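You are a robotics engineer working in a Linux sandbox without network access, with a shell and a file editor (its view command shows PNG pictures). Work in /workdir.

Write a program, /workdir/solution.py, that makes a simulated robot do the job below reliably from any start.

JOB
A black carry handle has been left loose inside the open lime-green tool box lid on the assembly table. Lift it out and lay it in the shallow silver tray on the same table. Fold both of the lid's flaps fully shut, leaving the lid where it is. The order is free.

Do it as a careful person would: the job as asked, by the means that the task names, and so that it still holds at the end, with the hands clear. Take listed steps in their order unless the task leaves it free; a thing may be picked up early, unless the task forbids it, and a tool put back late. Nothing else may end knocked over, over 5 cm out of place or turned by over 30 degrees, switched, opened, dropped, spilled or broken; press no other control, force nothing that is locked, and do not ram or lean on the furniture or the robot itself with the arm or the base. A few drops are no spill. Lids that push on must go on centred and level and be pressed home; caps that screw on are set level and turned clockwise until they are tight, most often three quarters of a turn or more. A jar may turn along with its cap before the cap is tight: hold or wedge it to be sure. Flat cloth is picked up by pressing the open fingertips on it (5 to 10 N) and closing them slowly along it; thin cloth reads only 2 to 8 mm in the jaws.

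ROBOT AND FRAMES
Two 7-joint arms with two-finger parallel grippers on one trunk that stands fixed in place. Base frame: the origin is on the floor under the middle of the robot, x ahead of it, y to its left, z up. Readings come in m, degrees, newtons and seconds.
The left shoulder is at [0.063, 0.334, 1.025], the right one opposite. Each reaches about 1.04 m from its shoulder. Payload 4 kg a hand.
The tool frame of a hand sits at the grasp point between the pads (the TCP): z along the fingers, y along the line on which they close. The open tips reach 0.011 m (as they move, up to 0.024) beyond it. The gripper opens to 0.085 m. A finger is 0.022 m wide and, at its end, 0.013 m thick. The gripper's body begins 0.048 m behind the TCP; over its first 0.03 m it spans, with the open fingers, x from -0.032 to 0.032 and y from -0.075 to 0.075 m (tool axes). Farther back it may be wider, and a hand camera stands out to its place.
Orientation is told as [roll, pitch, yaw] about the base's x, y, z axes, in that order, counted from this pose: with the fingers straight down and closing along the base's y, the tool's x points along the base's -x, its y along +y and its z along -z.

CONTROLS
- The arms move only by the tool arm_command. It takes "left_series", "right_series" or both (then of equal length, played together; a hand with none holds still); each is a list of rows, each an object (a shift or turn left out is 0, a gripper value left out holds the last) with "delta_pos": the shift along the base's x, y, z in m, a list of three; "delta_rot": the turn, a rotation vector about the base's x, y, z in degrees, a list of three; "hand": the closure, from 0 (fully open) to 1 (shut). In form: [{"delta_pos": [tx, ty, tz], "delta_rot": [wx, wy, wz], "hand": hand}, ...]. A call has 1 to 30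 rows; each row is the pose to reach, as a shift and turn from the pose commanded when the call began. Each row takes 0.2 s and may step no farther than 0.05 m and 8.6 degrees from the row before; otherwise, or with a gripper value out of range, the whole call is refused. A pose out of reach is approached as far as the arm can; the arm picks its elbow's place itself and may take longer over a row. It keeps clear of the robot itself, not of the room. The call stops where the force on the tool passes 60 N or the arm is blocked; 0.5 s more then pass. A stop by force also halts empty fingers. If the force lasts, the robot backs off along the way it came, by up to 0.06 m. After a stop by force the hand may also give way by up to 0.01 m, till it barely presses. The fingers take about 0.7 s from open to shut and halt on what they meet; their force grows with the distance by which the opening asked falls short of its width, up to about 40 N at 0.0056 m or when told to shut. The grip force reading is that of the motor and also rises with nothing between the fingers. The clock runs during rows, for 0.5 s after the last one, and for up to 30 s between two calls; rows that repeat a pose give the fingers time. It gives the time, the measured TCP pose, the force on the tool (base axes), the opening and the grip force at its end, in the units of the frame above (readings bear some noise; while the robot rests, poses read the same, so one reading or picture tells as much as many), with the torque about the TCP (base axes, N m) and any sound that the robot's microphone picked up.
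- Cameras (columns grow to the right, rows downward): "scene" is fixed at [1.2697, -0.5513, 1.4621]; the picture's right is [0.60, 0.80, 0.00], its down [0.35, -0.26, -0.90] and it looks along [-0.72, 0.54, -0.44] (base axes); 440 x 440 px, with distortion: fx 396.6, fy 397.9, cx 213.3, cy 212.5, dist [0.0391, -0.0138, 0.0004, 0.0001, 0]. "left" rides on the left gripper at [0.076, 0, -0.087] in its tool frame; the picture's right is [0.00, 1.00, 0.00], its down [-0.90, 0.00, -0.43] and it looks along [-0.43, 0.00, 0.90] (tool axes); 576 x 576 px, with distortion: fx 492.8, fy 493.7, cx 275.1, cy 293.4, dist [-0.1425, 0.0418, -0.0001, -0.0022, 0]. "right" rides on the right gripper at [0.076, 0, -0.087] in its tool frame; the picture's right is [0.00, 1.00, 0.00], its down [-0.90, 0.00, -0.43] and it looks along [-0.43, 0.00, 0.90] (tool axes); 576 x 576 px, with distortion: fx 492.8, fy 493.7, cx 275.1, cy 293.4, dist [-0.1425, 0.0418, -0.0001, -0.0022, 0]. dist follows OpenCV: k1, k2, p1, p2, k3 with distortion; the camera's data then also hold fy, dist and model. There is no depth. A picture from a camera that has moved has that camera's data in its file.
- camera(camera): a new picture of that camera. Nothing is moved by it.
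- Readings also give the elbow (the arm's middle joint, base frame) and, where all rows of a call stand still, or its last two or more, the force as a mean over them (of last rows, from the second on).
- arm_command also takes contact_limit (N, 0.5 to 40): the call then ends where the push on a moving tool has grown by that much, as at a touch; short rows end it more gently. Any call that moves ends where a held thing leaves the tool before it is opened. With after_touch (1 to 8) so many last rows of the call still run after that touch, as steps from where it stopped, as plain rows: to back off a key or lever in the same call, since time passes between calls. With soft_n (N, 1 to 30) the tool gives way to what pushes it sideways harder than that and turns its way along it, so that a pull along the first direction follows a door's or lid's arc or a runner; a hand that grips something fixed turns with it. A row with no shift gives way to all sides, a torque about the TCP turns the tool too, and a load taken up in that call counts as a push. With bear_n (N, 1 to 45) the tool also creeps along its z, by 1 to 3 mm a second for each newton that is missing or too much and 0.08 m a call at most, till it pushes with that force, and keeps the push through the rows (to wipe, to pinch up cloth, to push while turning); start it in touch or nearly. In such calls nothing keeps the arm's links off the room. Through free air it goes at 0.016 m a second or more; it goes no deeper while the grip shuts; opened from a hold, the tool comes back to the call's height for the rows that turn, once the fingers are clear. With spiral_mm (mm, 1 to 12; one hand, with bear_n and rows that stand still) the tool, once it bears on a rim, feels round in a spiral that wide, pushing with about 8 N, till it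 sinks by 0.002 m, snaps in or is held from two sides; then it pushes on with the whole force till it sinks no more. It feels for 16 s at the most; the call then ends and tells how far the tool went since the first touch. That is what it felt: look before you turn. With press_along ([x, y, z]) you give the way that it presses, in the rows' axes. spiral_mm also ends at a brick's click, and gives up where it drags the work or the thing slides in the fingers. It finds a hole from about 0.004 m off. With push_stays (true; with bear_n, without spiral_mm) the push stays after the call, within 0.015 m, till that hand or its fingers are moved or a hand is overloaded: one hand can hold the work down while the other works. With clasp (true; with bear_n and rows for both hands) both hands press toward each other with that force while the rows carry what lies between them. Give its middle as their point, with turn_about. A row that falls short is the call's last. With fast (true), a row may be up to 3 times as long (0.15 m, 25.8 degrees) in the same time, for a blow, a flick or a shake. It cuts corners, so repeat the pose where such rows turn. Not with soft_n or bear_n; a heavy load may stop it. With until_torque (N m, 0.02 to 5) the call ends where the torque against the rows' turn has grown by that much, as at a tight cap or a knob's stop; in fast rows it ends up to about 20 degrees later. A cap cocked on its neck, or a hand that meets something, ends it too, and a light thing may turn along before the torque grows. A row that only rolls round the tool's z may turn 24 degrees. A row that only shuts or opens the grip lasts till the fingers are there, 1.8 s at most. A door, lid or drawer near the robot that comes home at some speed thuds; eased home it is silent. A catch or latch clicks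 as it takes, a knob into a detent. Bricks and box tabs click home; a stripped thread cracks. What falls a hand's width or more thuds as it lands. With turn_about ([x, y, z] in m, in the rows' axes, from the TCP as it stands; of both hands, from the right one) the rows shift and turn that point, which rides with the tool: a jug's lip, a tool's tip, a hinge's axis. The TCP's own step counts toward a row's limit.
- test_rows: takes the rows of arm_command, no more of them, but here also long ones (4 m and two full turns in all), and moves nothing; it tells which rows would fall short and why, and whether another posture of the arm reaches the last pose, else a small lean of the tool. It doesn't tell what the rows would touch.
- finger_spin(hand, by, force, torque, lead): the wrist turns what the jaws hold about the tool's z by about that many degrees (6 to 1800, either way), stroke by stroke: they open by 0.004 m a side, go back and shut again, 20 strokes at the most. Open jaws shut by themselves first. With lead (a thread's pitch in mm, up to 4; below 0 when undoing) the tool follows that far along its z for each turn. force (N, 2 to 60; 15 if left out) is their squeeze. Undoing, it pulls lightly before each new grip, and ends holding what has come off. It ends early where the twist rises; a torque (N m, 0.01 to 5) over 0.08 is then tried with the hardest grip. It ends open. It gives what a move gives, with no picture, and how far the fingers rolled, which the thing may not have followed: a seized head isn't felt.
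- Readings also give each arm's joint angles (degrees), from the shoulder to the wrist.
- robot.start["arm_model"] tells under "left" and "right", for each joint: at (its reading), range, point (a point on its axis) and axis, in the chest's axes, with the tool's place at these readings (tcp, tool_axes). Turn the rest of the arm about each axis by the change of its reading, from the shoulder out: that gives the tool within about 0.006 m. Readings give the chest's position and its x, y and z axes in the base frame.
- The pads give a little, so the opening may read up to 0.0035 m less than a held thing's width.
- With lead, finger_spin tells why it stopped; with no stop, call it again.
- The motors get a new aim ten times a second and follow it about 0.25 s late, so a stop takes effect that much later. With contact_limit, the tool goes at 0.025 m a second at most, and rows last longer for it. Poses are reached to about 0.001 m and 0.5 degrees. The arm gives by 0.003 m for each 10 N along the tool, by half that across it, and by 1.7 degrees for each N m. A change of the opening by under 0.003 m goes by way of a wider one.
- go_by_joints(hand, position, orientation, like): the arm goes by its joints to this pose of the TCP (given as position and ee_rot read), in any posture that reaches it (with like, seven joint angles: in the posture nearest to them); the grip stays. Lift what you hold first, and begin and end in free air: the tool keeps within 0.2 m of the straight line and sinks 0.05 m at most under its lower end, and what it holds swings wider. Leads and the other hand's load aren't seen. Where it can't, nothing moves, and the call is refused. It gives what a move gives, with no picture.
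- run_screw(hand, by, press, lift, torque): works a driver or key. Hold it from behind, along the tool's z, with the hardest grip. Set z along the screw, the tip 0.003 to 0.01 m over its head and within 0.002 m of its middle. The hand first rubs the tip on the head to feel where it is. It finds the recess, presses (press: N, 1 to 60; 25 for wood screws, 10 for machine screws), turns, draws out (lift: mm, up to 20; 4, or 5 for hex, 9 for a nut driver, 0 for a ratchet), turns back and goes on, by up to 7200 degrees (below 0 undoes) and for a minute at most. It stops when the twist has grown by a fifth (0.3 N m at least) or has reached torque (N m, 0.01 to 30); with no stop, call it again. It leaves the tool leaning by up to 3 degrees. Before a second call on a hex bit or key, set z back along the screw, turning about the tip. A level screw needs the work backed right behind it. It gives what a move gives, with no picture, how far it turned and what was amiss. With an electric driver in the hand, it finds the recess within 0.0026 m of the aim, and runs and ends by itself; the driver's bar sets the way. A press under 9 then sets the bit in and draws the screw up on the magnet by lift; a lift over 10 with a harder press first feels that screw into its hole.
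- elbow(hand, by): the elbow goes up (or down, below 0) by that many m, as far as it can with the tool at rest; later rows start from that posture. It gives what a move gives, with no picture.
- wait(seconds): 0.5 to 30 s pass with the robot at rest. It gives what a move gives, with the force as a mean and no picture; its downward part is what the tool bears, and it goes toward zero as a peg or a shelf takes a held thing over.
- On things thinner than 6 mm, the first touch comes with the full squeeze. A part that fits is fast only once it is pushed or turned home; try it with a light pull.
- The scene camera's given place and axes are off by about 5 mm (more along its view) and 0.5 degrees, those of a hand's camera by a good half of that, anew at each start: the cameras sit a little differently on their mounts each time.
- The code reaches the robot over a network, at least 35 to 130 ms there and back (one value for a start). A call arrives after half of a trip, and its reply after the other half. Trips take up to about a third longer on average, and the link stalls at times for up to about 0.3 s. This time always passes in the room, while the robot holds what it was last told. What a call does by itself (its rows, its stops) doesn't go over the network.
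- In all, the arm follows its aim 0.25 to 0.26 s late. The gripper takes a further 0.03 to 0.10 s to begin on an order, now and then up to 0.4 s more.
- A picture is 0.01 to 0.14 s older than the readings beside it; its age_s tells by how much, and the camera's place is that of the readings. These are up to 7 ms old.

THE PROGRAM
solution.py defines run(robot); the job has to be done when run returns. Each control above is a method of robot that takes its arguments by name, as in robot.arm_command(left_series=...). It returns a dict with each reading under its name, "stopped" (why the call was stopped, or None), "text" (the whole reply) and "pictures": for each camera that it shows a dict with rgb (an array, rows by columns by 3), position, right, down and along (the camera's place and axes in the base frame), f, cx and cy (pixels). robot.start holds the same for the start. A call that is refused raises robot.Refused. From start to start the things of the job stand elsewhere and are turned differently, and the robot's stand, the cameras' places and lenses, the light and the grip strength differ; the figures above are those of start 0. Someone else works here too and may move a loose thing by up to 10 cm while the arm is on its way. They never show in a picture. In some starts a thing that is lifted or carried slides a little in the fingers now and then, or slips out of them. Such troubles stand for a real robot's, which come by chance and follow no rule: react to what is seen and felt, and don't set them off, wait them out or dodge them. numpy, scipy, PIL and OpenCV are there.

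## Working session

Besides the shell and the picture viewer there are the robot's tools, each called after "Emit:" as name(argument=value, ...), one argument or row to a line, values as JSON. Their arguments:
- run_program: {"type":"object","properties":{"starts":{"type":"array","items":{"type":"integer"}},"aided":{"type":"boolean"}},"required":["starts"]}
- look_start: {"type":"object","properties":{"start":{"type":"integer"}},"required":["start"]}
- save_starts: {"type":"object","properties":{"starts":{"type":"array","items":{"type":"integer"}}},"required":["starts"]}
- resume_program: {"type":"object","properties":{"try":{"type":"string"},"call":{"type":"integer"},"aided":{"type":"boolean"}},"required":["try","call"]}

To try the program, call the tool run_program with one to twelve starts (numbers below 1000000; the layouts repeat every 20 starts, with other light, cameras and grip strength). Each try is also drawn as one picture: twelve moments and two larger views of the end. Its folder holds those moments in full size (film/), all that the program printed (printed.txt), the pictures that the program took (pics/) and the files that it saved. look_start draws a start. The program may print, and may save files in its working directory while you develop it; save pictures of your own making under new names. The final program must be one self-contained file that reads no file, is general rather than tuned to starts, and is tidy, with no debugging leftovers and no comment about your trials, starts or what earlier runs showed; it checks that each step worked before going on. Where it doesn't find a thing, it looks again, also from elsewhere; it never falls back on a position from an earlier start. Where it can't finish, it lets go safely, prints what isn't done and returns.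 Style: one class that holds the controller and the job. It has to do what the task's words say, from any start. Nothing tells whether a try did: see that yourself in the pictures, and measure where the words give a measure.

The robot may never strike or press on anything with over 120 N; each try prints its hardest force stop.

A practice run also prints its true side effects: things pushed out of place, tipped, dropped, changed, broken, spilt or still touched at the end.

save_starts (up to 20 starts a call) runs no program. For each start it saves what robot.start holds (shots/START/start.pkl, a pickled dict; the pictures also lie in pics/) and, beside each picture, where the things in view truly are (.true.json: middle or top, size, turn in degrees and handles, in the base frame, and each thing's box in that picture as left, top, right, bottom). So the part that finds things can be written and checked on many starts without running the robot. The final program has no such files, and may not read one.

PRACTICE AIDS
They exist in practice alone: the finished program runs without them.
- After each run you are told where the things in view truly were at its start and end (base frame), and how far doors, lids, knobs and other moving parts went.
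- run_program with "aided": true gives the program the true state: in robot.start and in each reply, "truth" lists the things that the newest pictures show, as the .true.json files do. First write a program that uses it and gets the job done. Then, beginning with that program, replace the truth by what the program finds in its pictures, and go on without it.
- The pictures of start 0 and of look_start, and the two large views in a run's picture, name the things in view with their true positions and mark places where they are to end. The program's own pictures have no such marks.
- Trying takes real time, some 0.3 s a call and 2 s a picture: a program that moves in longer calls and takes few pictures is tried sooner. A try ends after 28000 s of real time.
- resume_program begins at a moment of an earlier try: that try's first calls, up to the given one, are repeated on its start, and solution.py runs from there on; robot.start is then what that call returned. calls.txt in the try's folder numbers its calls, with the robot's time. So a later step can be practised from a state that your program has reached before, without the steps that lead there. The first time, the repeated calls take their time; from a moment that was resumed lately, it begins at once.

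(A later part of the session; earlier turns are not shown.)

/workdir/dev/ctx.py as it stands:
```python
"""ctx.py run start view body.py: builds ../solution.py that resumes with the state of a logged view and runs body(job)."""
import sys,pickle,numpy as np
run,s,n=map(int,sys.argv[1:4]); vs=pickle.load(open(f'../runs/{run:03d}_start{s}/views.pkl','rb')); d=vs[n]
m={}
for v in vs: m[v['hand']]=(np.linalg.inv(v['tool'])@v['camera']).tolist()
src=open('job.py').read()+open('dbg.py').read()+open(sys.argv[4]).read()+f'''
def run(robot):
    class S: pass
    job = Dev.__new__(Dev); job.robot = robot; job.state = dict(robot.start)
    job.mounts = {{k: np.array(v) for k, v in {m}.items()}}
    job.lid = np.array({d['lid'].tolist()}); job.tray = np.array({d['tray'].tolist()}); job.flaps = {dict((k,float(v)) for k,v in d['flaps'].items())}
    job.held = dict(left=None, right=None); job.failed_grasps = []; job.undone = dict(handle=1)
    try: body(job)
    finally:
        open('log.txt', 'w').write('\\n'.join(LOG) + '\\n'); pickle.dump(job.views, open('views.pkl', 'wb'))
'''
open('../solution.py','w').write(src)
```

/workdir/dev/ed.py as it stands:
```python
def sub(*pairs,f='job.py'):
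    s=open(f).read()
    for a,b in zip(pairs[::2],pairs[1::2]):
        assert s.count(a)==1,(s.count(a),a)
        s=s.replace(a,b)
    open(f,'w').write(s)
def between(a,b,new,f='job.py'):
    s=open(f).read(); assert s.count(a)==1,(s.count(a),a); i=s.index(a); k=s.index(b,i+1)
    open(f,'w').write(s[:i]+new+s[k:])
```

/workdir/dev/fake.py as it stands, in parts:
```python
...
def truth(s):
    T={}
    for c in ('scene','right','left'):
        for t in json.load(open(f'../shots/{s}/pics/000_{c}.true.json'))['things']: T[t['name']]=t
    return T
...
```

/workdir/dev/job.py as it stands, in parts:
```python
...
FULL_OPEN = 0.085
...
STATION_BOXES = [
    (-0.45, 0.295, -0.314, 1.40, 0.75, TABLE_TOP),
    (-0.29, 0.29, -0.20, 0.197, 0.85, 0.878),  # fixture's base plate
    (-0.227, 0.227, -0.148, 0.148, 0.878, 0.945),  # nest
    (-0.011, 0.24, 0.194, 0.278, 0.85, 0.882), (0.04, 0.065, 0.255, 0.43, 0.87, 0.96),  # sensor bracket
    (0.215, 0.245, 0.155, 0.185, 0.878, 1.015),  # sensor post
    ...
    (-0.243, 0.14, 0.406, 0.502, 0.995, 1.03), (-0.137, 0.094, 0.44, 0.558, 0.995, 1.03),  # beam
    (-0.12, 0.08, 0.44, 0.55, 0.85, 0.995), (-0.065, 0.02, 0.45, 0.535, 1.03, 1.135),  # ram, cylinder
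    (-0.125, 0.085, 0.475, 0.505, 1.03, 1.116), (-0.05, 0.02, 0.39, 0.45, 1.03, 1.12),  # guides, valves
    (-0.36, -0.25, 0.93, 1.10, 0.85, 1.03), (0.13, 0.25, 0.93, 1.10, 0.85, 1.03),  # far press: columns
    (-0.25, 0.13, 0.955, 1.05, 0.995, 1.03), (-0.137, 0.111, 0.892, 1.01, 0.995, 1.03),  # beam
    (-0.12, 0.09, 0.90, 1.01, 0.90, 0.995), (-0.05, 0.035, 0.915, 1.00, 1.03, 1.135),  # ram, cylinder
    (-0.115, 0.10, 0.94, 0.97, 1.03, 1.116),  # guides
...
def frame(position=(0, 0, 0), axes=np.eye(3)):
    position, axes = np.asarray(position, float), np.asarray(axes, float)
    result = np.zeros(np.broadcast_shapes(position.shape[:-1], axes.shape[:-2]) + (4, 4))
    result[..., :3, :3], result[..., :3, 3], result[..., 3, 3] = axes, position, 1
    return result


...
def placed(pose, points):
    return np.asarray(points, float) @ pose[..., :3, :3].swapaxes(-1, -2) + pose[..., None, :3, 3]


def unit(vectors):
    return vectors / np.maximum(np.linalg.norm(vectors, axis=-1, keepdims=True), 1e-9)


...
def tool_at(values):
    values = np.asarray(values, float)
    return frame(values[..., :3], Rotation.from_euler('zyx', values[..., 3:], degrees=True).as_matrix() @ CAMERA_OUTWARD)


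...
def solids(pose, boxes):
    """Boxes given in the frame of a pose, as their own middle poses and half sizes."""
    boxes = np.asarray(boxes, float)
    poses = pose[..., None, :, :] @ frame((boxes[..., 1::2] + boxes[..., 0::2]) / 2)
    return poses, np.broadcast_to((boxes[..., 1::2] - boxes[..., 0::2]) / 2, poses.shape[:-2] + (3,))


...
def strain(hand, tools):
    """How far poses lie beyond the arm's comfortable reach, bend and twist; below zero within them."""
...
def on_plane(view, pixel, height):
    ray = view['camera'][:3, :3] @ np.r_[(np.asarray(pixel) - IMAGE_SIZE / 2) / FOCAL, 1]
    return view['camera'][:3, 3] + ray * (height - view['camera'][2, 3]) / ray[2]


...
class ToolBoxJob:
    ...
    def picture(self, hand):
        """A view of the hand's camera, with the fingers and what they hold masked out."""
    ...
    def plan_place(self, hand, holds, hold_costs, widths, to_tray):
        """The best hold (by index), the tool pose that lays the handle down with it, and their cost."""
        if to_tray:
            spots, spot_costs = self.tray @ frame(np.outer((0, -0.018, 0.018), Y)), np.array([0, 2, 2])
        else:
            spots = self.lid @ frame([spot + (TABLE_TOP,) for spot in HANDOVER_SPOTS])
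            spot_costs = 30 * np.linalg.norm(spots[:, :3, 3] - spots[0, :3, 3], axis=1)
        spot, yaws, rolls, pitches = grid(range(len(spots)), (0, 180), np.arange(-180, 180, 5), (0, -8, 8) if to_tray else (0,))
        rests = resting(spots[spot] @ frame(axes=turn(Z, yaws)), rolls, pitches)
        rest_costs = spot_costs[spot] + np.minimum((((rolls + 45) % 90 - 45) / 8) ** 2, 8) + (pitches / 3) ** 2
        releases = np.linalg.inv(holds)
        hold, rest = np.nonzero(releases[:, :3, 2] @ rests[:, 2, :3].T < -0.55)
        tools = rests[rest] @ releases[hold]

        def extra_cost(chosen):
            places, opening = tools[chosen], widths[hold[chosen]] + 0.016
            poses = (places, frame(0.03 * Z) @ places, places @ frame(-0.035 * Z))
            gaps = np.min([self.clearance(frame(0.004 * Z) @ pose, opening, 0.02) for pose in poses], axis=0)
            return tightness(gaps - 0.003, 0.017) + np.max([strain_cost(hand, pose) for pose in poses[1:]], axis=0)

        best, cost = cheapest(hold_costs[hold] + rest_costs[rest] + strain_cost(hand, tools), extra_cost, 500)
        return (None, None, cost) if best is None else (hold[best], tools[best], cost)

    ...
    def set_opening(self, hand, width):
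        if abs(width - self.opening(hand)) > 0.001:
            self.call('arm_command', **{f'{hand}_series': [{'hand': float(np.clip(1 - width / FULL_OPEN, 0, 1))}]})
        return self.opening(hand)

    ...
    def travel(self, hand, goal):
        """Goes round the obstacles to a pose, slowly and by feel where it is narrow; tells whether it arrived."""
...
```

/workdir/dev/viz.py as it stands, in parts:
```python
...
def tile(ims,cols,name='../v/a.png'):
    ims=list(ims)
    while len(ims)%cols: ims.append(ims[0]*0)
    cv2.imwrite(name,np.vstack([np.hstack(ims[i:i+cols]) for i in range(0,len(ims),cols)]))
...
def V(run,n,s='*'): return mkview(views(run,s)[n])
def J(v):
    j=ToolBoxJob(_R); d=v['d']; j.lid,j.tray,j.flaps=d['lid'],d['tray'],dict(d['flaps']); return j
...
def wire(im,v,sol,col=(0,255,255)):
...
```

Emit:
run_program(
  starts=[12,13,15,16,17,18,19],
  aided=true,
)

```text
start 12: the program ran to its end; ended at 85 s after 37 calls; force stops 0; side effects: none; picture: runs/025_start12/film.png
truly, at the start (base frame, m): carry handle middle [0.64, -0.255, 0.97], turned -90.0 degrees; weighing tray top [0.385, 0.428, 0.854], turned -18.0 degrees; left flap of lid number one middle [0.703, -0.205, 1.03], turned to 91.0 degrees (shut 0.0, open 98.0); right flap of lid number one middle [0.703, -0.453, 1.03], turned to 88.0 degrees (shut 0.0, open 98.0); left closing rod middle [0.548, -0.168, 0.981], turned to -0.0 degrees (shut 0.0, open 80.0); right closing rod middle [0.548, -0.493, 0.981], turned to -0.0 degrees (shut 0.0, open 80.0); tool box lid number one middle [0.702, -0.329, 0.967], turned -90.0 degrees; right press ram middle [0.678, 0.164, 0.948], slid to 0.0 (shut 0.0, open 0.05)
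truly, at the end (base frame, m): carry handle middle [0.621, -0.223, 0.97], turned -91.0 degrees; weighing tray top [0.385, 0.428, 0.854], turned -18.0 degrees; left flap of lid number one middle [0.703, -0.205, 1.03], turned to 91.0 degrees (shut 0.0, open 98.0); right flap of lid number one middle [0.703, -0.453, 1.03], turned to 88.0 degrees (shut 0.0, open 98.0); left closing rod middle [0.548, -0.168, 0.981], turned to -0.0 degrees (shut 0.0, open 80.0); right closing rod middle [0.548, -0.493, 0.981], turned to -0.0 degrees (shut 0.0, open 80.0); tool box lid number one middle [0.702, -0.329, 0.967], turned -90.0 degrees; weighing tray middle [0.385, 0.428, 0.858], turned -18.0 degrees
truly, parts that move: left flap of lid number one turns from 0 (shut) to 98 (open) degrees: 91 at the start, 91 to 91 on the way, 91 at the end; right flap of lid number one turns from 0 (shut) to 98 (open) degrees: 88 at the start, 88 to 88 on the way, 88 at the end; left closing rod turns from 0 (shut) to 80 (open) degrees: -0 at the start, -0 to -0 on the way, -0 at the end; right closing rod turns from 0 (shut) to 80 (open) degrees: -0 at the start, -0 to -0 on the way, -0 at the end; right press ram slides from 0 (shut) to 50 (open) mm: 0 at the start, 0 to 0 on the way, 0 at the end; left press ram slides from 0 (shut) to 50 (open) mm: 0 at the start, 0 to 0 on the way, 0 at the end
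Stopped: there is no room to grip the handle.
Not done: the handle is not in the tray, the left flap is not shut, the right flap is not shut.

start 13: the program ran to its end; ended at 270 s after 114 calls; force stops 0; side effects: none; picture: runs/025_start13/film.png
truly, at the start (base frame, m): carry handle middle [0.69, -0.255, 0.97], turned -90.0 degrees; left flap of lid number one middle [0.753, -0.205, 1.03], turned to 91.0 degrees (shut 0.0, open 98.0); right flap of lid number one middle [0.753, -0.453, 1.03], turned to 88.0 degrees (shut 0.0, open 98.0); left closing rod middle [0.598, -0.168, 0.981], turned to -0.0 degrees (shut 0.0, open 80.0); right closing rod middle [0.598, -0.493, 0.981], turned to -0.0 degrees (shut 0.0, open 80.0); right press ram middle [0.728, 0.164, 0.948], slid to 0.0 (shut 0.0, open 0.05)
truly, at the end (base frame, m): carry handle middle [0.565, 0.517, 0.875], turned -128.0 degrees; weighing tray top [0.559, 0.51, 0.854], turned 141.0 degrees; left flap of lid number one middle [0.753, -0.251, 0.986], turned to -0.0 degrees (shut 0.0, open 98.0); right flap of lid number one middle [0.753, -0.41, 0.986], turned to -0.0 degrees (shut 0.0, open 98.0); left closing rod middle [0.598, -0.168, 0.981], turned to -0.0 degrees (shut 0.0, open 80.0); right closing rod middle [0.598, -0.493, 0.981], turned to -0.0 degrees (shut 0.0, open 80.0); tool box lid number one middle [0.752, -0.33, 0.967], turned -90.0 degrees; weighing tray middle [0.559, 0.51, 0.858], turned 141.0 degrees
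truly, parts that move: left flap of lid number one turns from 0 (shut) to 98 (open) degrees: 91 at the start, -0 to 91 on the way, -0 at the end; right flap of lid number one turns from 0 (shut) to 98 (open) degrees: 88 at the start, -0 to 88 on the way, -0 at the end; left closing rod turns from 0 (shut) to 80 (open) degrees: -0 at the start, -0 to -0 on the way, -0 at the end; right closing rod turns from 0 (shut) to 80 (open) degrees: -0 at the start, -0 to -0 on the way, -0 at the end; right press ram slides from 0 (shut) to 50 (open) mm: 0 at the start, 0 to 0 on the way, 0 at the end; left press ram slides from 0 (shut) to 50 (open) mm: 0 at the start, 0 to 0 on the way, 0 at the end
Done.

start 15: the program ran to its end; ended at 295 s after 125 calls; force stops 0; side effects: none; picture: runs/025_start15/film.png
truly, at the start (base frame, m): carry handle middle [0.627, -0.205, 0.97], turned -90.0 degrees; weighing tray top [0.649, 0.496, 0.854], turned -73.0 degrees; left flap of lid number one middle [0.692, -0.155, 1.03], turned to 91.1 degrees (shut 0.0, open 98.0); right flap of lid number one middle [0.692, -0.403, 1.03], turned to 88.0 degrees (shut 0.0, open 98.0); left closing rod middle [0.548, -0.118, 0.981], turned to -0.0 degrees (shut 0.0, open 80.0); right closing rod middle [0.548, -0.443, 0.981], turned to -0.0 degrees (shut 0.0, open 80.0); tool box lid number one middle [0.691, -0.279, 0.967], turned -90.0 degrees
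truly, at the end (base frame, m): carry handle middle [0.649, 0.493, 0.875], turned -163.0 degrees; weighing tray top [0.649, 0.496, 0.854], turned -73.0 degrees; left flap of lid number one middle [0.692, -0.2, 0.986], turned to -0.0 degrees (shut 0.0, open 98.0); right flap of lid number one middle [0.692, -0.359, 0.986], turned to -0.0 degrees (shut 0.0, open 98.0); right closing rod middle [0.548, -0.443, 0.981], turned to -0.0 degrees (shut 0.0, open 80.0); left closing rod middle [0.548, -0.118, 0.981], turned to -0.0 degrees (shut 0.0, open 80.0); tool box lid number one middle [0.691, -0.279, 0.967], turned -90.0 degrees; right press ram middle [0.678, 0.214, 0.948], slid to 0.0 (shut 0.0, open 0.05)
truly, parts that move: left flap of lid number one turns from 0 (shut) to 98 (open) degrees: 91.1 at the start, -0 to 91.1 on the way, -0 at the end; right flap of lid number one turns from 0 (shut) to 98 (open) degrees: 88 at the start, -0 to 88 on the way, -0 at the end; left closing rod turns from 0 (shut) to 80 (open) degrees: -0 at the start, -0 to -0 on the way, -0 at the end; right closing rod turns from 0 (shut) to 80 (open) degrees: -0 at the start, -0 to -0 on the way, -0 at the end; right press ram slides from 0 (shut) to 50 (open) mm: 0 at the start, 0 to 0 on the way, 0 at the end; left press ram slides from 0 (shut) to 50 (open) mm: 0 at the start, 0 to 0 on the way, 0 at the end
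Done.

start 16: the program ran to its end; ended at 594 s after 278 calls; force stops 0; side effects: none; picture: runs/025_start16/film.png
truly, at the start (base frame, m): carry handle middle [0.64, -0.255, 0.97], turned -90.0 degrees; left flap of lid number one middle [0.703, -0.205, 1.03], turned to 91.0 degrees (shut 0.0, open 98.0); right flap of lid number one middle [0.703, -0.453, 1.03], turned to 88.0 degrees (shut 0.0, open 98.0); left closing rod middle [0.548, -0.168, 0.981], turned to -0.0 degrees (shut 0.0, open 80.0); right press ram middle [0.678, 0.164, 0.948], slid to 0.0 (shut 0.0, open 0.05); right closing rod middle [0.548, -0.493, 0.981], turned to -0.0 degrees (shut 0.0, open 80.0); tool box lid number one middle [0.702, -0.329, 0.967], turned -90.0 degrees
truly, at the end (base frame, m): carry handle middle [0.543, -0.02, 0.871], turned -90.0 degrees; left flap of lid number one middle [0.703, -0.205, 1.03], turned to 91.0 degrees (shut 0.0, open 98.0); right flap of lid number one middle [0.703, -0.453, 1.03], turned to 88.0 degrees (shut 0.0, open 98.0); left closing rod middle [0.548, -0.168, 0.981], turned to -0.0 degrees (shut 0.0, open 80.0); right closing rod middle [0.548, -0.493, 0.981], turned to -0.0 degrees (shut 0.0, open 80.0); tool box lid number one middle [0.702, -0.329, 0.967], turned -90.0 degrees
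truly, parts that move: left flap of lid number one turns from 0 (shut) to 98 (open) degrees: 91 at the start, 91 to 91 on the way, 91 at the end; right flap of lid number one turns from 0 (shut) to 98 (open) degrees: 88 at the start, 88 to 88 on the way, 88 at the end; left closing rod turns from 0 (shut) to 80 (open) degrees: -0 at the start, -0 to -0 on the way, -0 at the end; right press ram slides from 0 (shut) to 50 (open) mm: 0 at the start, 0 to 0 on the way, 0 at the end; right closing rod turns from 0 (shut) to 80 (open) degrees: -0 at the start, -0 to -0 on the way, -0 at the end; left press ram slides from 0 (shut) to 50 (open) mm: 0 at the start, 0 to 0 on the way, 0 at the end
Stopped: the handle could not be brought to the tray.
Not done: the handle is not in the tray, the left flap is not shut, the right flap is not shut.

start 17: the program ran to its end; ended at 333 s after 141 calls; force stops 0; side effects: none; picture: runs/025_start17/film.png
truly, at the start (base frame, m): carry handle middle [0.64, -0.205, 0.97], turned -90.0 degrees; weighing tray top [0.74, 0.417, 0.854], turned 0.0 degrees; left flap of lid number one middle [0.703, -0.155, 1.03], turned to 91.0 degrees (shut 0.0, open 98.0); right flap of lid number one middle [0.703, -0.403, 1.03], turned to 88.0 degrees (shut 0.0, open 98.0); right closing rod middle [0.548, -0.443, 0.981], turned to -0.0 degrees (shut 0.0, open 80.0); left closing rod middle [0.548, -0.118, 0.981], turned to -0.0 degrees (shut 0.0, open 80.0); tool box lid number one middle [0.702, -0.279, 0.967], turned -90.0 degrees; right press ram middle [0.678, 0.214, 0.948], slid to 0.0 (shut 0.0, open 0.05)
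truly, at the end (base frame, m): carry handle middle [0.74, 0.425, 0.875], turned -90.0 degrees; weighing tray top [0.74, 0.417, 0.854], turned 0.0 degrees; left flap of lid number one middle [0.703, -0.201, 0.986], turned to -0.0 degrees (shut 0.0, open 98.0); right flap of lid number one middle [0.703, -0.36, 0.986], turned to -0.0 degrees (shut 0.0, open 98.0); right closing rod middle [0.548, -0.443, 0.981], turned to -0.0 degrees (shut 0.0, open 80.0); left closing rod middle [0.548, -0.118, 0.981], turned to -0.0 degrees (shut 0.0, open 80.0); tool box lid number one middle [0.702, -0.28, 0.967], turned -90.0 degrees; right press ram middle [0.678, 0.214, 0.948], slid to 0.0 (shut 0.0, open 0.05)
truly, parts that move: left flap of lid number one turns from 0 (shut) to 98 (open) degrees: 91 at the start, -0 to 93 on the way, -0 at the end; right flap of lid number one turns from 0 (shut) to 98 (open) degrees: 88 at the start, -0 to 88.1 on the way, -0 at the end; right closing rod turns from 0 (shut) to 80 (open) degrees: -0 at the start, -0 to -0 on the way, -0 at the end; left closing rod turns from 0 (shut) to 80 (open) degrees: -0 at the start, -0 to -0 on the way, -0 at the end; right press ram slides from 0 (shut) to 50 (open) mm: 0 at the start, 0 to 0 on the way, 0 at the end; left press ram slides from 0 (shut) to 50 (open) mm: 0 at the start, 0 to 0 on the way, 0 at the end
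Done.

start 18: the program ran to its end; ended at 264 s after 108 calls; force stops 0; side effects: none; picture: runs/025_start18/film.png
truly, at the start (base frame, m): carry handle middle [0.69, -0.205, 0.97], turned -90.0 degrees; weighing tray top [0.771, 0.363, 0.854], turned 20.0 degrees; left flap of lid number one middle [0.753, -0.155, 1.03], turned to 91.0 degrees (shut 0.0, open 98.0); right flap of lid number one middle [0.753, -0.403, 1.03], turned to 88.0 degrees (shut 0.0, open 98.0); right closing rod middle [0.598, -0.443, 0.981], turned to -0.0 degrees (shut 0.0, open 80.0); left closing rod middle [0.598, -0.118, 0.981], turned to -0.0 degrees (shut 0.0, open 80.0)
truly, at the end (base frame, m): carry handle middle [0.773, 0.358, 0.875], turned -69.0 degrees; weighing tray top [0.771, 0.363, 0.854], turned 20.0 degrees; left flap of lid number one middle [0.753, -0.2, 0.986], turned to -0.0 degrees (shut 0.0, open 98.0); right flap of lid number one middle [0.753, -0.359, 0.986], turned to -0.0 degrees (shut 0.0, open 98.0); right closing rod middle [0.598, -0.443, 0.981], turned to -0.0 degrees (shut 0.0, open 80.0); left closing rod middle [0.598, -0.118, 0.981], turned to -0.0 degrees (shut 0.0, open 80.0); tool box lid number one middle [0.752, -0.278, 0.967], turned -90.0 degrees
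truly, parts that move: left flap of lid number one turns from 0 (shut) to 98 (open) degrees: 91 at the start, -0 to 91 on the way, -0 at the end; right flap of lid number one turns from 0 (shut) to 98 (open) degrees: 88 at the start, -0 to 88 on the way, -0 at the end; right closing rod turns from 0 (shut) to 80 (open) degrees: -0 at the start, -0 to -0 on the way, -0 at the end; left closing rod turns from 0 (shut) to 80 (open) degrees: -0 at the start, -0 to -0 on the way, -0 at the end; left press ram slides from 0 (shut) to 50 (open) mm: 0 at the start, 0 to 0 on the way, 0 at the end; right press ram slides from 0 (shut) to 50 (open) mm: 0 at the start, 0 to 0 on the way, 0 at the end
Done.

start 19: the program ran to its end; ended at 233 s after 95 calls; force stops 0; side effects: none; picture: runs/025_start19/film.png
truly, at the start (base frame, m): carry handle middle [0.59, -0.205, 0.97], turned -90.0 degrees; weighing tray top [0.593, 0.341, 0.854], turned -164.0 degrees; left flap of lid number one middle [0.653, -0.155, 1.03], turned to 91.0 degrees (shut 0.0, open 98.0); right flap of lid number one middle [0.653, -0.403, 1.03], turned to 88.0 degrees (shut 0.0, open 98.0); right closing rod middle [0.498, -0.443, 0.981], turned to -0.0 degrees (shut 0.0, open 80.0); left closing rod middle [0.498, -0.117, 0.981], turned to -0.0 degrees (shut 0.0, open 80.0); right press ram middle [0.628, 0.214, 0.948], slid to 0.0 (shut 0.0, open 0.05); tool box lid number one middle [0.652, -0.279, 0.967], turned -90.0 degrees
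truly, at the end (base frame, m): carry handle middle [0.597, 0.333, 0.875], turned -74.0 degrees; weighing tray top [0.593, 0.341, 0.854], turned -164.0 degrees; left flap of lid number one middle [0.653, -0.201, 0.986], turned to -0.0 degrees (shut 0.0, open 98.0); right flap of lid number one middle [0.653, -0.36, 0.986], turned to -0.0 degrees (shut 0.0, open 98.0); right closing rod middle [0.498, -0.443, 0.981], turned to -0.0 degrees (shut 0.0, open 80.0); left closing rod middle [0.498, -0.117, 0.981], turned to -0.0 degrees (shut 0.0, open 80.0); tool box lid number one middle [0.652, -0.279, 0.967], turned -90.0 degrees; right press ram middle [0.628, 0.214, 0.948], slid to 0.0 (shut 0.0, open 0.05); weighing tray middle [0.593, 0.341, 0.858], turned -164.0 degrees
truly, parts that move: left flap of lid number one turns from 0 (shut) to 98 (open) degrees: 91 at the start, -0 to 91 on the way, -0 at the end; right flap of lid number one turns from 0 (shut) to 98 (open) degrees: 88 at the start, -0 to 88 on the way, -0 at the end; right closing rod turns from 0 (shut) to 80 (open) degrees: -0 at the start, -0 to -0 on the way, -0 at the end; left closing rod turns from 0 (shut) to 80 (open) degrees: -0 at the start, -0 to -0 on the way, -0 at the end; right press ram slides from 0 (shut) to 50 (open) mm: 0 at the start, 0 to 0 on the way, 0 at the end; left press ram slides from 0 (shut) to 50 (open) mm: 0 at the start, 0 to 0 on the way, 0 at the end
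Done.
```

```bash
cd /workdir && ./lg 025 12; echo; ./lg 025 16 | head -40; grep -h "thud" runs/025_start*/log.txt | cut -c1-120
```

```text
#11 v3 find_lid [ 0.7024 -0.3304] 0.02 (90.843,88.009) TRUE [ 0.702 -0.33 ] 91.0 88.0
#16 v5 find_tray P[-0.318,0.7589,0.854,0.0,0.0,163.0] TRUE [-0.3172,0.7585,0.858] yaw -18.0 tilt 0
#21 v7 find_handle -> P[-0.0612,0.0751,0.9699,-0.1,0.1,0.1] q=0.78 TRUE [-0.0624,0.0755,0.97] yaw -90.0 tilt 0
#21 v7 plan_transfer -> {hand=right grasp=T[-0.061,0.07,0.996,0,0,20] o=0.041 w=0.029 place=T[-0.16,0.305,0.898,0,0,20] to_tray=False cost=17.640} 
#24 v8 confirm_handle q=0.12 TRUE [-0.0804,0.1055,0.97] yaw -92.0 tilt 0
#24 v8 pick -> False 
#29 v10 find_lid [ 0.7039 -0.3308] 0.05 (91.066,87.746) TRUE [ 0.702 -0.33 ] 91.0 88.0
#33 v12 find_handle -> P[-0.0822,0.108,0.9705,0.1,0.0,-0.7] q=0.73 TRUE [-0.0828,0.1079,0.97] yaw -91.0 tilt 0
#33 v12 plan_transfer 
#34 v12 drag_clear -> False 
end t=84.9 calls=37 undone=['handle',1,-1] cpu=33

#11 v3 find_lid [ 0.7034 -0.3313] 0.15 (91.145,87.560) TRUE [ 0.702 -0.33 ] 91.0 88.0
#16 v5 find_tray P[-0.0298,0.8888,0.854,0.0,0.0,172.8] TRUE [-0.031,0.8883,0.858] yaw 172.0 tilt 0
#21 v7 find_handle -> P[-0.0625,0.0757,0.9699,0.0,0.1,-0.1] q=0.80 TRUE [-0.0632,0.0764,0.97] yaw -90.0 tilt 0
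#21 v7 plan_transfer -> {hand=right grasp=T[-0.062,0.069,0.996,0,0,20] o=0.038 w=0.029 place=T[-0.16,0.304,0.897,0,0,20] to_tray=False cost=17.725} 
   #31 t=71.1 right stop=F T[-0.16,0.303,0.897,0,0,20] F=[1.1,0.6,0.0]
#33 v9 deliver -> [0.543,-0.034,0.87] 
#38 v11 find_handle -> P[-0.1583,0.3081,0.871,-0.3,0.0,-0.0] q=0.79 TRUE [-0.1586,0.3087,0.871] yaw -90.0 tilt 0
#38 v11 plan_transfer -> {hand=left grasp=T[-0.156,0.307,0.898,0,8,4] o=0.051 w=0.027 place=T[-0.158,0.309,0.898,0,8,4] to_tray=False cost=15.314} 
   #47 t=110.9 left stop=F T[-0.158,0.309,0.899,0,8,4] F=[-0.3,0.6,0.4]
#49 v13 deliver -> [0.547,-0.025,0.87] 
#54 v15 find_handle -> P[-0.1593,0.3123,0.871,0,0,0.1] q=0.79 TRUE [-0.1606,0.3117,0.871] yaw -90.0 tilt 0
#54 v15 plan_transfer -> {hand=left grasp=T[-0.157,0.311,0.898,0,8,4] o=0.051 w=0.027 place=T[-0.158,0.309,0.898,0,8,4] to_tray=False cost=15.311} 
   #64 t=145.4 left stop=F T[-0.157,0.309,0.898,0,8,4] F=[0.8,0.8,-0.6]
#66 v17 deliver -> [0.547,-0.025,0.87] 
#71 v19 find_handle -> P[-0.1596,0.312,0.8711,-0.1,-0.1,0.3] q=0.79 TRUE [-0.1606,0.3117,0.871] yaw -90.0 tilt 0
#71 v19 plan_transfer -> {hand=left grasp=T[-0.158,0.311,0.898,0,8,4] o=0.051 w=0.027 place=T[-0.158,0.309,0.898,0,8,4] to_tray=False cost=15.311} 
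   #80 t=179.3 left stop=F T[-0.158,0.309,0.899,0,8,4] F=[1.0,0.0,0.6]
#82 v21 deliver -> [0.546,-0.024,0.87] 
#87 v23 find_handle -> P[-0.1604,0.3123,0.8711,-0.1,0,0.4] q=0.77 TRUE [-0.1616,0.3117,0.871] yaw -89.0 tilt 0
#87 v23 plan_transfer -> {hand=left grasp=T[-0.158,0.311,0.898,0,8,4] o=0.051 w=0.027 place=T[-0.158,0.309,0.898,0,8,4] to_tray=False cost=15.312} 
   #96 t=212.3 left stop=F T[-0.157,0.309,0.9,0,8,4] F=[0.1,-0.1,-0.3]
#98 v25 deliver -> [0.547,-0.024,0.87] 
#103 v27 find_handle -> P[-0.1591,0.3116,0.8711,-0.1,0,0.5] q=0.77 TRUE [-0.1596,0.3117,0.871] yaw -89.0 tilt 0
#103 v27 plan_transfer -> {hand=left grasp=T[-0.157,0.311,0.898,1,8,4] o=0.051 w=0.027 place=T[-0.158,0.309,0.898,0,8,4] to_tray=False cost=15.312} 
   #112 t=246.1 left stop=F T[-0.159,0.309,0.899,0,8,4] F=[0.4,-0.3,0.5]
#114 v29 deliver -> [0.546,-0.024,0.87] 
#119 v31 find_handle -> P[-0.1607,0.3124,0.871,0,0,0.2] q=0.78 TRUE [-0.1616,0.3117,0.871] yaw -90.0 tilt 0
#119 v31 plan_transfer -> {hand=left grasp=T[-0.159,0.311,0.898,0,8,4] o=0.051 w=0.027 place=T[-0.158,0.309,0.898,0,8,4] to_tray=False cost=15.311} 
   #128 t=279.0 left stop=F T[-0.157,0.309,0.9,0,8,4] F=[-0.1,-0.5,1.3]
#130 v33 deliver -> [0.548,-0.024,0.87] 
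#135 v35 find_handle -> P[-0.1584,0.3123,0.8711,0,-0.1,0.4] q=0.76 TRUE [-0.1596,0.3117,0.871] yaw -90.0 tilt 0
#135 v35 plan_transfer -> {hand=left grasp=T[-0.156,0.311,0.899,0,8,4] o=0.051 w=0.027 place=T[-0.158,0.309,0.898,0,8,4] to_tray=False cost=15.311} 
   #144 t=314.4 left stop=F T[-0.158,0.309,0.899,0,8,4] F=[-0.6,-0.7,0.0]
#146 v37 deliver -> [0.546,-0.025,0.87] 
#151 v39 find_handle -> P[-0.1604,0.312,0.8711,-0.1,-0.1,-0.2] q=0.77 TRUE [-0.1606,0.3117,0.871] yaw -90.0 tilt 0
#151 v39 plan_transfer -> {hand=left grasp=T[-0.158,0.311,0.898,0,8,4] o=0.051 w=0.027 place=T[-0.158,0.309,0.898,0,8,4] to_tray=False cost=15.312} 
   #160 t=348.1 left stop=F T[-0.158,0.31,0.9,0,9,4] F=[-0.6,1.0,0.2]
#162 v41 deliver -> [0.546,-0.024,0.87] 
#167 v43 find_handle -> P[-0.1597,0.3123,0.8711,-0.1,0,-0.3] q=0.80 TRUE [-0.1606,0.3117,0.871] yaw -90.0 tilt 0
#167 v43 plan_transfer -> {hand=left grasp=T[-0.158,0.311,0.898,0,8,4] o=0.051 w=0.027 place=T[-0.158,0.309,0.898,0,8,4] to_tray=False cost=15.311} 
   #106 t=252.5 right stop=None ['heard: thud'] T[-0.004, -0.028, 1.018, 0, -12, -33] F=[0.0, -0.1, -0.1]
   #101 t=240.2 right stop=None ['heard: thud'] T[-0.004, 0.028, 1.016, 0, -12, 33] F=[-0.7, 0.2, -0.1]
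   #117 t=277.6 right stop=None ['heard: thud'] T[-0.005, 0.028, 1.016, 0, -12, 33] F=[0.2, 0.3, -0.2]
   #133 t=316.0 right stop=None ['heard: thud'] T[-0.004, -0.028, 1.015, 0, -12, -33] F=[-0.2, -0.4, -0.1]
```

```bash
cd /workdir/dev && cat > t26.py <<'E'
from viz import *
vs=[V(25,n,16) for n in (3,4)]; j=J(V(25,5,16)); ims=[]
for v in vs:
    im=np.uint8(v['rgb'][...,::-1]).copy(); ims.append(im.copy())
    b=[b for b in STATION_BOXES if b[2]>0.85]
    ims.append(wire(im,v,solids(j.lid,b)))
    print(np.round(placed(np.linalg.inv(j.lid),[v['camera'][:3,3]]),3), [ (k,t.get('centre')) for k,t in v['truth'].items() if 'ram' in k or 'tray' in k])
tile(ims,2)
E
python3 t26.py
```

```text
[[-0.148  0.746  1.35 ]] [('right press ram', [0.678, 0.164, 0.948]), ('weighing tray', [0.67, 0.557, 0.858]), ('left press ram', [0.695, 0.63, 0.95])]
[[-0.03   0.793  1.304]] [('right press ram', [0.678, 0.164, 0.948]), ('weighing tray', [0.67, 0.557, 0.858]), ('left press ram', [0.695, 0.63, 0.95])]
```

View /workdir/v/a.png

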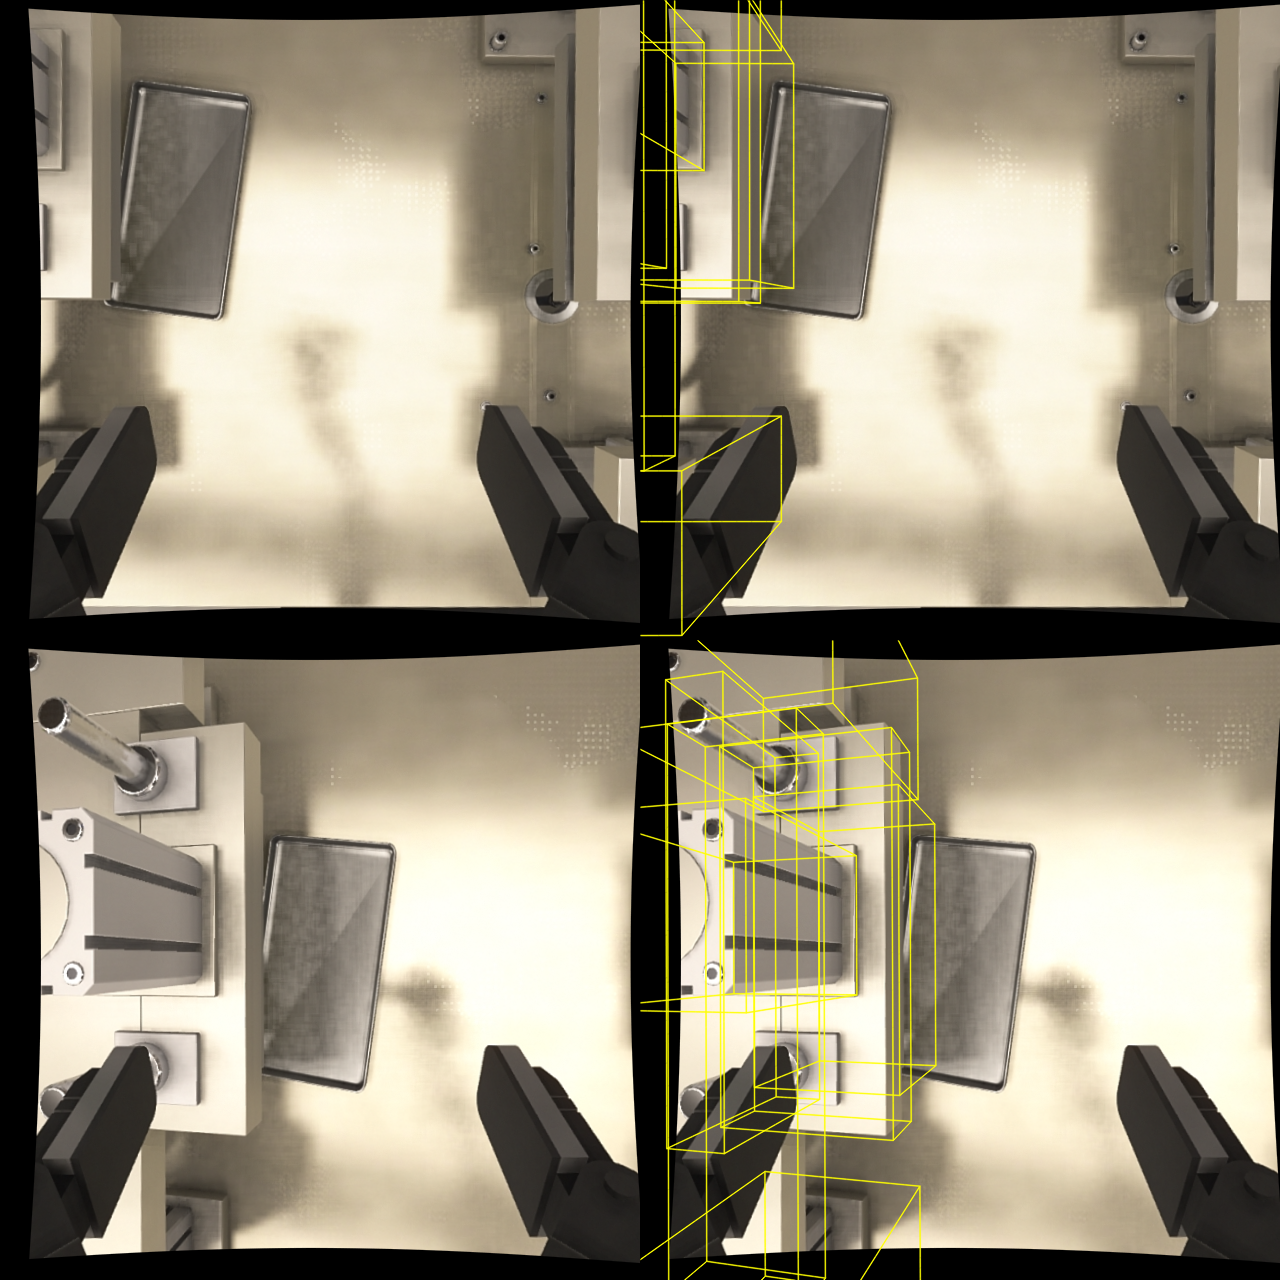

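```bash
cd /workdir/dev && cat > b4.py <<'E'
def body(j):
    j.set_opening('left',FULL_OPEN)
    for c in ((-0.08,0.80,1.0,0,-20,40),(-0.2,0.80,0.97,0,-40,40),(-0.02,0.80,0.97,0,-15,50),(-0.05,0.68,1.0,0,-20,-30)):
        T=j.lid@tool_at(c); print(strain('left',T), j.travel('left',T)); j.picture('left')
    print(j.truth['left press ram'],j.truth['right press ram'])
E
python3 ctx.py 25 16 5 b4.py
```

```text
(no output)
```

Emit:
resume_program(
  try="025_start16",
  call=16,
  aided=true,
)

```text
start 16: the program ran to its end; ended at 50 s after 10 calls; force stops 0; side effects: none; picture: runs/026_start16/film.png
truly, at the start (base frame, m): carry handle middle [0.64, -0.255, 0.97], turned -90.0 degrees; left flap of lid number one middle [0.703, -0.205, 1.03], turned to 91.0 degrees (shut 0.0, open 98.0); right flap of lid number one middle [0.703, -0.453, 1.03], turned to 88.0 degrees (shut 0.0, open 98.0); left closing rod middle [0.548, -0.168, 0.981], turned to -0.0 degrees (shut 0.0, open 80.0); right press ram middle [0.678, 0.164, 0.948], slid to 0.0 (shut 0.0, open 0.05); right closing rod middle [0.548, -0.493, 0.981], turned to -0.0 degrees (shut 0.0, open 80.0); tool box lid number one middle [0.702, -0.329, 0.967], turned -90.0 degrees
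truly, at the end (base frame, m): carry handle middle [0.64, -0.255, 0.97], turned -90.0 degrees; left flap of lid number one middle [0.703, -0.205, 1.03], turned to 91.0 degrees (shut 0.0, open 98.0); right flap of lid number one middle [0.703, -0.453, 1.03], turned to 88.0 degrees (shut 0.0, open 98.0); right press ram middle [0.678, 0.164, 0.948], slid to 0.0 (shut 0.0, open 0.05); weighing tray middle [0.67, 0.557, 0.858], turned 172.0 degrees; left press ram middle [0.695, 0.63, 0.95], slid to 0.0 (shut 0.0, open 0.05); left closing rod middle [0.548, -0.168, 0.981], turned to -0.0 degrees (shut 0.0, open 80.0); right closing rod middle [0.548, -0.493, 0.981], turned to -0.0 degrees (shut 0.0, open 80.0); tool box lid number one middle [0.702, -0.329, 0.967], turned -90.0 degrees
truly, parts that move: left flap of lid number one turns from 0 (shut) to 98 (open) degrees: 91 at the start, 91 to 91 on the way, 91 at the end; right flap of lid number one turns from 0 (shut) to 98 (open) degrees: 88 at the start, 88 to 88 on the way, 88 at the end; left closing rod turns from 0 (shut) to 80 (open) degrees: -0 at the start, -0 to -0 on the way, -0 at the end; right press ram slides from 0 (shut) to 50 (open) mm: 0 at the start, 0 to 0 on the way, 0 at the end; right closing rod turns from 0 (shut) to 80 (open) degrees: -0 at the start, -0 to -0 on the way, -0 at the end; left press ram slides from 0 (shut) to 50 (open) mm: 0 at the start, 0 to 0 on the way, 0 at the end
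-0.2808358599476446 True
0.28235824436544543 True
-0.12761603772270022 True
-0.44937304474391637 True
{'name': 'left press ram', 'centre': [0.695, 0.63, 0.95], 'moves': 'slides', 'axis': [0.0, 0.0, -1.0], 'now': 0.0, 'shut_open': [0.0, 0.05]} {'name': 'right press ram', 'centre': [0.678, 0.164, 0.948], 'moves': 'slides', 'axis': [0.0, 0.0, -1.0], 'now': 0.0, 'shut_open': [0.0, 0.05]}
```

```bash
cd /workdir/dev && cat > t26.py <<'E'
from viz import *
vs=[V(26,n,16) for n in range(4)]; j=J(vs[0]); ims=[]
for v in vs:
    im=np.uint8(v['rgb'][...,::-1]).copy()
    b=[b for b in STATION_BOXES if b[2]>0.39 and b[5]==0.995]
    ims.append(wire(im,v,solids(j.lid,b)))
    print(np.round(placed(np.linalg.inv(j.lid),[v['camera'][:3,3]]),3))
tile(ims,2)
E
python3 t26.py
```

```text
[[-0.036  0.727  1.086]]
[[-0.196  0.722  1.062]]
[[0.035 0.716 1.038]]
[[-0.006  0.735  1.096]]
```

View /workdir/v/a.png

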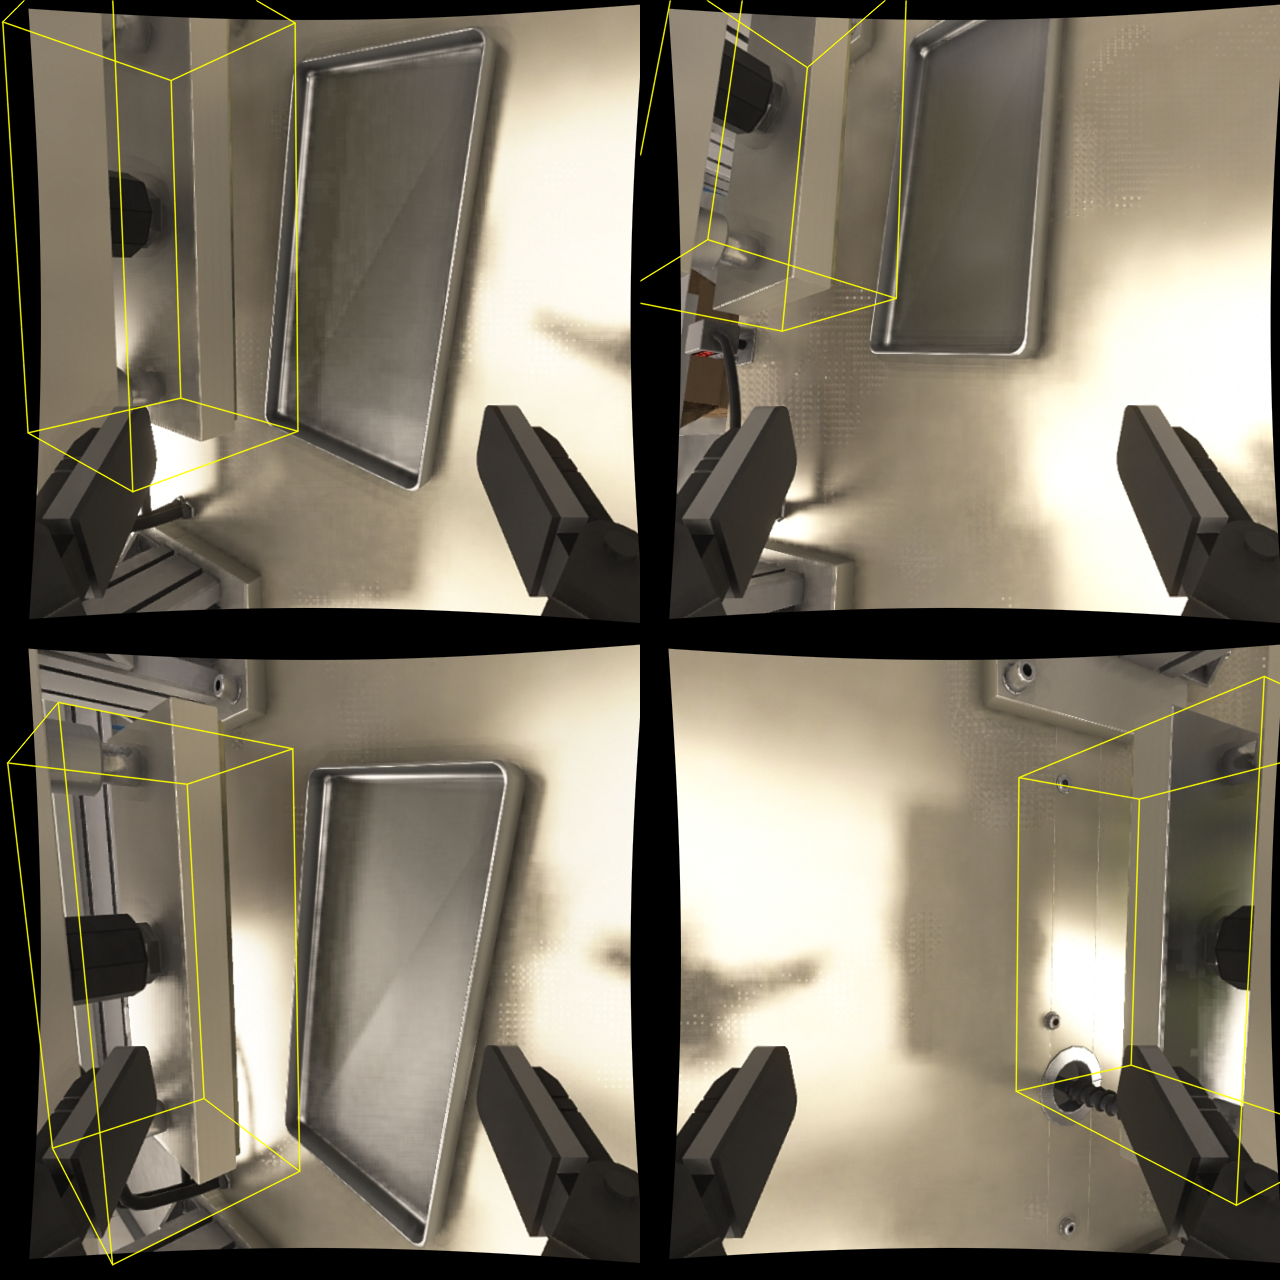

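```bash
cd /workdir/dev && cat > t27.py <<'E'
from viz import *
def ray(v,p):
    L=np.linalg.inv(v['d']['lid']); c=L@v['camera']; return c[:3,3],unit(c[:3,:3]@np.r_[(np.array(p)-320)/480,1])
def tri2(rs):
    A=[];b=[]
    for o,d in rs:
        n=unit(np.array([-d[2],d[1]])); A.append(n); b.append(n@o[1:])
    return np.linalg.lstsq(np.array(A),np.array(b),rcond=None)[0].round(4)
v0,v2,v3,vt=V(26,0,16),V(26,2,16),V(26,3,16),V(25,4,16)
print('lower',tri2([ray(v0,(233,230)),ray(v2,(229,300)),ray(vt,(262,300))]))
print('upper',tri2([ray(v0,(194,230)),ray(v2,(184,300))]), ray(v2,(184,300)))
for z in (0.937,0.962):
  print(z,[placed(np.linalg.inv(v['d']['lid']),[on_plane(v,p,z)]).round(3) for v,p in ((v2,(218,66)),(v2,(236,527)),(v2,(172,58)),(v2,(199,540)),(v3,(494,92)),(v3,(531,66)))])
print(placed(np.linalg.inv(v3['d']['lid']),[on_plane(v3,(430,440),0.85)]))
E
python3 t27.py
```

```text
lower [0.9217 0.924 ]
upper [0.9248 0.9456] (array([0.03456199, 0.71621669, 1.03813738]), array([-0.12966863,  0.90629762, -0.40225696]))
0.937 [array([[0.1  , 0.899, 0.937]]), array([[-0.102,  0.901,  0.937]]), array([[0.114, 0.942, 0.937]]), array([[-0.131,  0.943,  0.937]]), array([[0.079, 0.549, 0.937]]), array([[0.096, 0.523, 0.937]])]
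0.962 [array([[0.084, 0.854, 0.962]]), array([[-0.068,  0.855,  0.962]]), array([[0.094, 0.886, 0.962]]), array([[-0.09 ,  0.887,  0.962]]), array([[0.066, 0.578, 0.962]]), array([[0.08 , 0.557, 0.962]])]
[[-0.12112038  0.50240009  0.85      ]]
```

```bash
cd /workdir/dev && python3 - <<'E'
from ed import *
sub("(-0.12, 0.08, 0.44, 0.55, 0.85, 0.995), (-0.065","(-0.12, 0.095, 0.44, 0.55, 0.92, 0.995), (-0.065",
"(-0.12, 0.09, 0.90, 1.01, 0.90, 0.995)","(-0.125, 0.11, 0.908, 1.01, 0.92, 0.995)",
"""(-0.05, 0.02, 0.39, 0.45, 1.03, 1.12),  # guides, valves
""","""(-0.05, 0.02, 0.39, 0.45, 1.03, 1.12),  # guides, valves
    (-0.13, -0.11, 0.49, 0.515, 0.85, 0.93),  # spring pin
""",
"""            spots, spot_costs = self.tray @ frame(np.outer((0, -0.018, 0.018), Y)), np.array([0, 2, 2])
""","""            spots, spot_costs = self.tray @ frame(np.outer((0, -0.016, 0.016, -0.029, 0.029), Y)), np.array([0, 2, 2, 6, 6])
""")
E
python3 - <<'E'
import glob,re,json,numpy as np
D={}
for f in sorted(glob.glob('../runs/*_start*/log.txt')):
    s=int(re.search(r'start(\d+)',f)[1])%20; t=open(f).read()
    m=re.search(r'find_tray -> None P\[(.*?)\]',t); l=re.search(r'find_lid -> None \[(.*?)\]',t)
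    if m and l: v=list(map(float,m[1].split(','))); L=list(map(float,l[1].split())); D[s]=[v[0],v[1],v[5],*L]
for s in sorted(D): d=D[s]; print(s,d,'base %.3f %.3f dist %.3f'%(d[0]+d[3],d[1]+d[4],np.hypot(d[0]+d[3]-0.063,d[1]+d[4]-0.334)))
json.dump(D,open('trays.json','w'))
E
```

```text
0 [-0.0766, 0.8668, 154.0, 0.7021, -0.2789] base 0.625 0.588 dist 0.617
1 [-0.2201, 0.741, 24.0, 0.6944, -0.2802] base 0.474 0.461 dist 0.430
2 [-0.2918, 0.6294, 15.9, 0.7114, -0.2289] base 0.420 0.400 dist 0.363
3 [0.0439, 0.8585, 142.0, 0.7506, -0.3303] base 0.795 0.528 dist 0.757
4 [-0.1594, 0.6385, 22.0, 0.7544, -0.2292] base 0.595 0.409 dist 0.537
5 [-0.0811, 0.7292, 21.1, 0.7518, -0.2784] base 0.671 0.451 dist 0.619
6 [-0.1067, 0.7765, 78.9, 0.7516, -0.2791] base 0.645 0.497 dist 0.604
7 [-0.0883, 0.8179, 63.9, 0.7036, -0.3291] base 0.615 0.489 dist 0.574
8 [-0.1889, 0.6778, 30.1, 0.7507, -0.3286] base 0.562 0.349 dist 0.499
9 [-0.2292, 0.8415, 81.0, 0.76, -0.3301] base 0.531 0.511 dist 0.500
10 [0.0348, 0.8247, 139.9, 0.7126, -0.3325] base 0.747 0.492 dist 0.702
11 [-0.0146, 0.8144, 175.0, 0.7513, -0.2292] base 0.737 0.585 dist 0.719
12 [-0.318, 0.7589, 163.0, 0.7024, -0.3304] base 0.384 0.428 dist 0.335
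13 [-0.1919, 0.8418, 140.9, 0.753, -0.3305] base 0.561 0.511 dist 0.529
14 [-0.1323, 0.7932, 31.0, 0.7509, -0.2797] base 0.619 0.514 dist 0.584
15 [-0.041, 0.7749, 107.0, 0.6916, -0.2788] base 0.651 0.496 dist 0.610
16 [-0.0298, 0.8888, 172.8, 0.7034, -0.3313] base 0.674 0.558 dist 0.650
17 [0.0376, 0.6955, 0.0, 0.7012, -0.2783] base 0.739 0.417 dist 0.681
18 [0.0224, 0.6408, 20.9, 0.7504, -0.2796] base 0.773 0.361 dist 0.710
19 [-0.0582, 0.6206, 16.1, 0.651, -0.2798] base 0.593 0.341 dist 0.530
```

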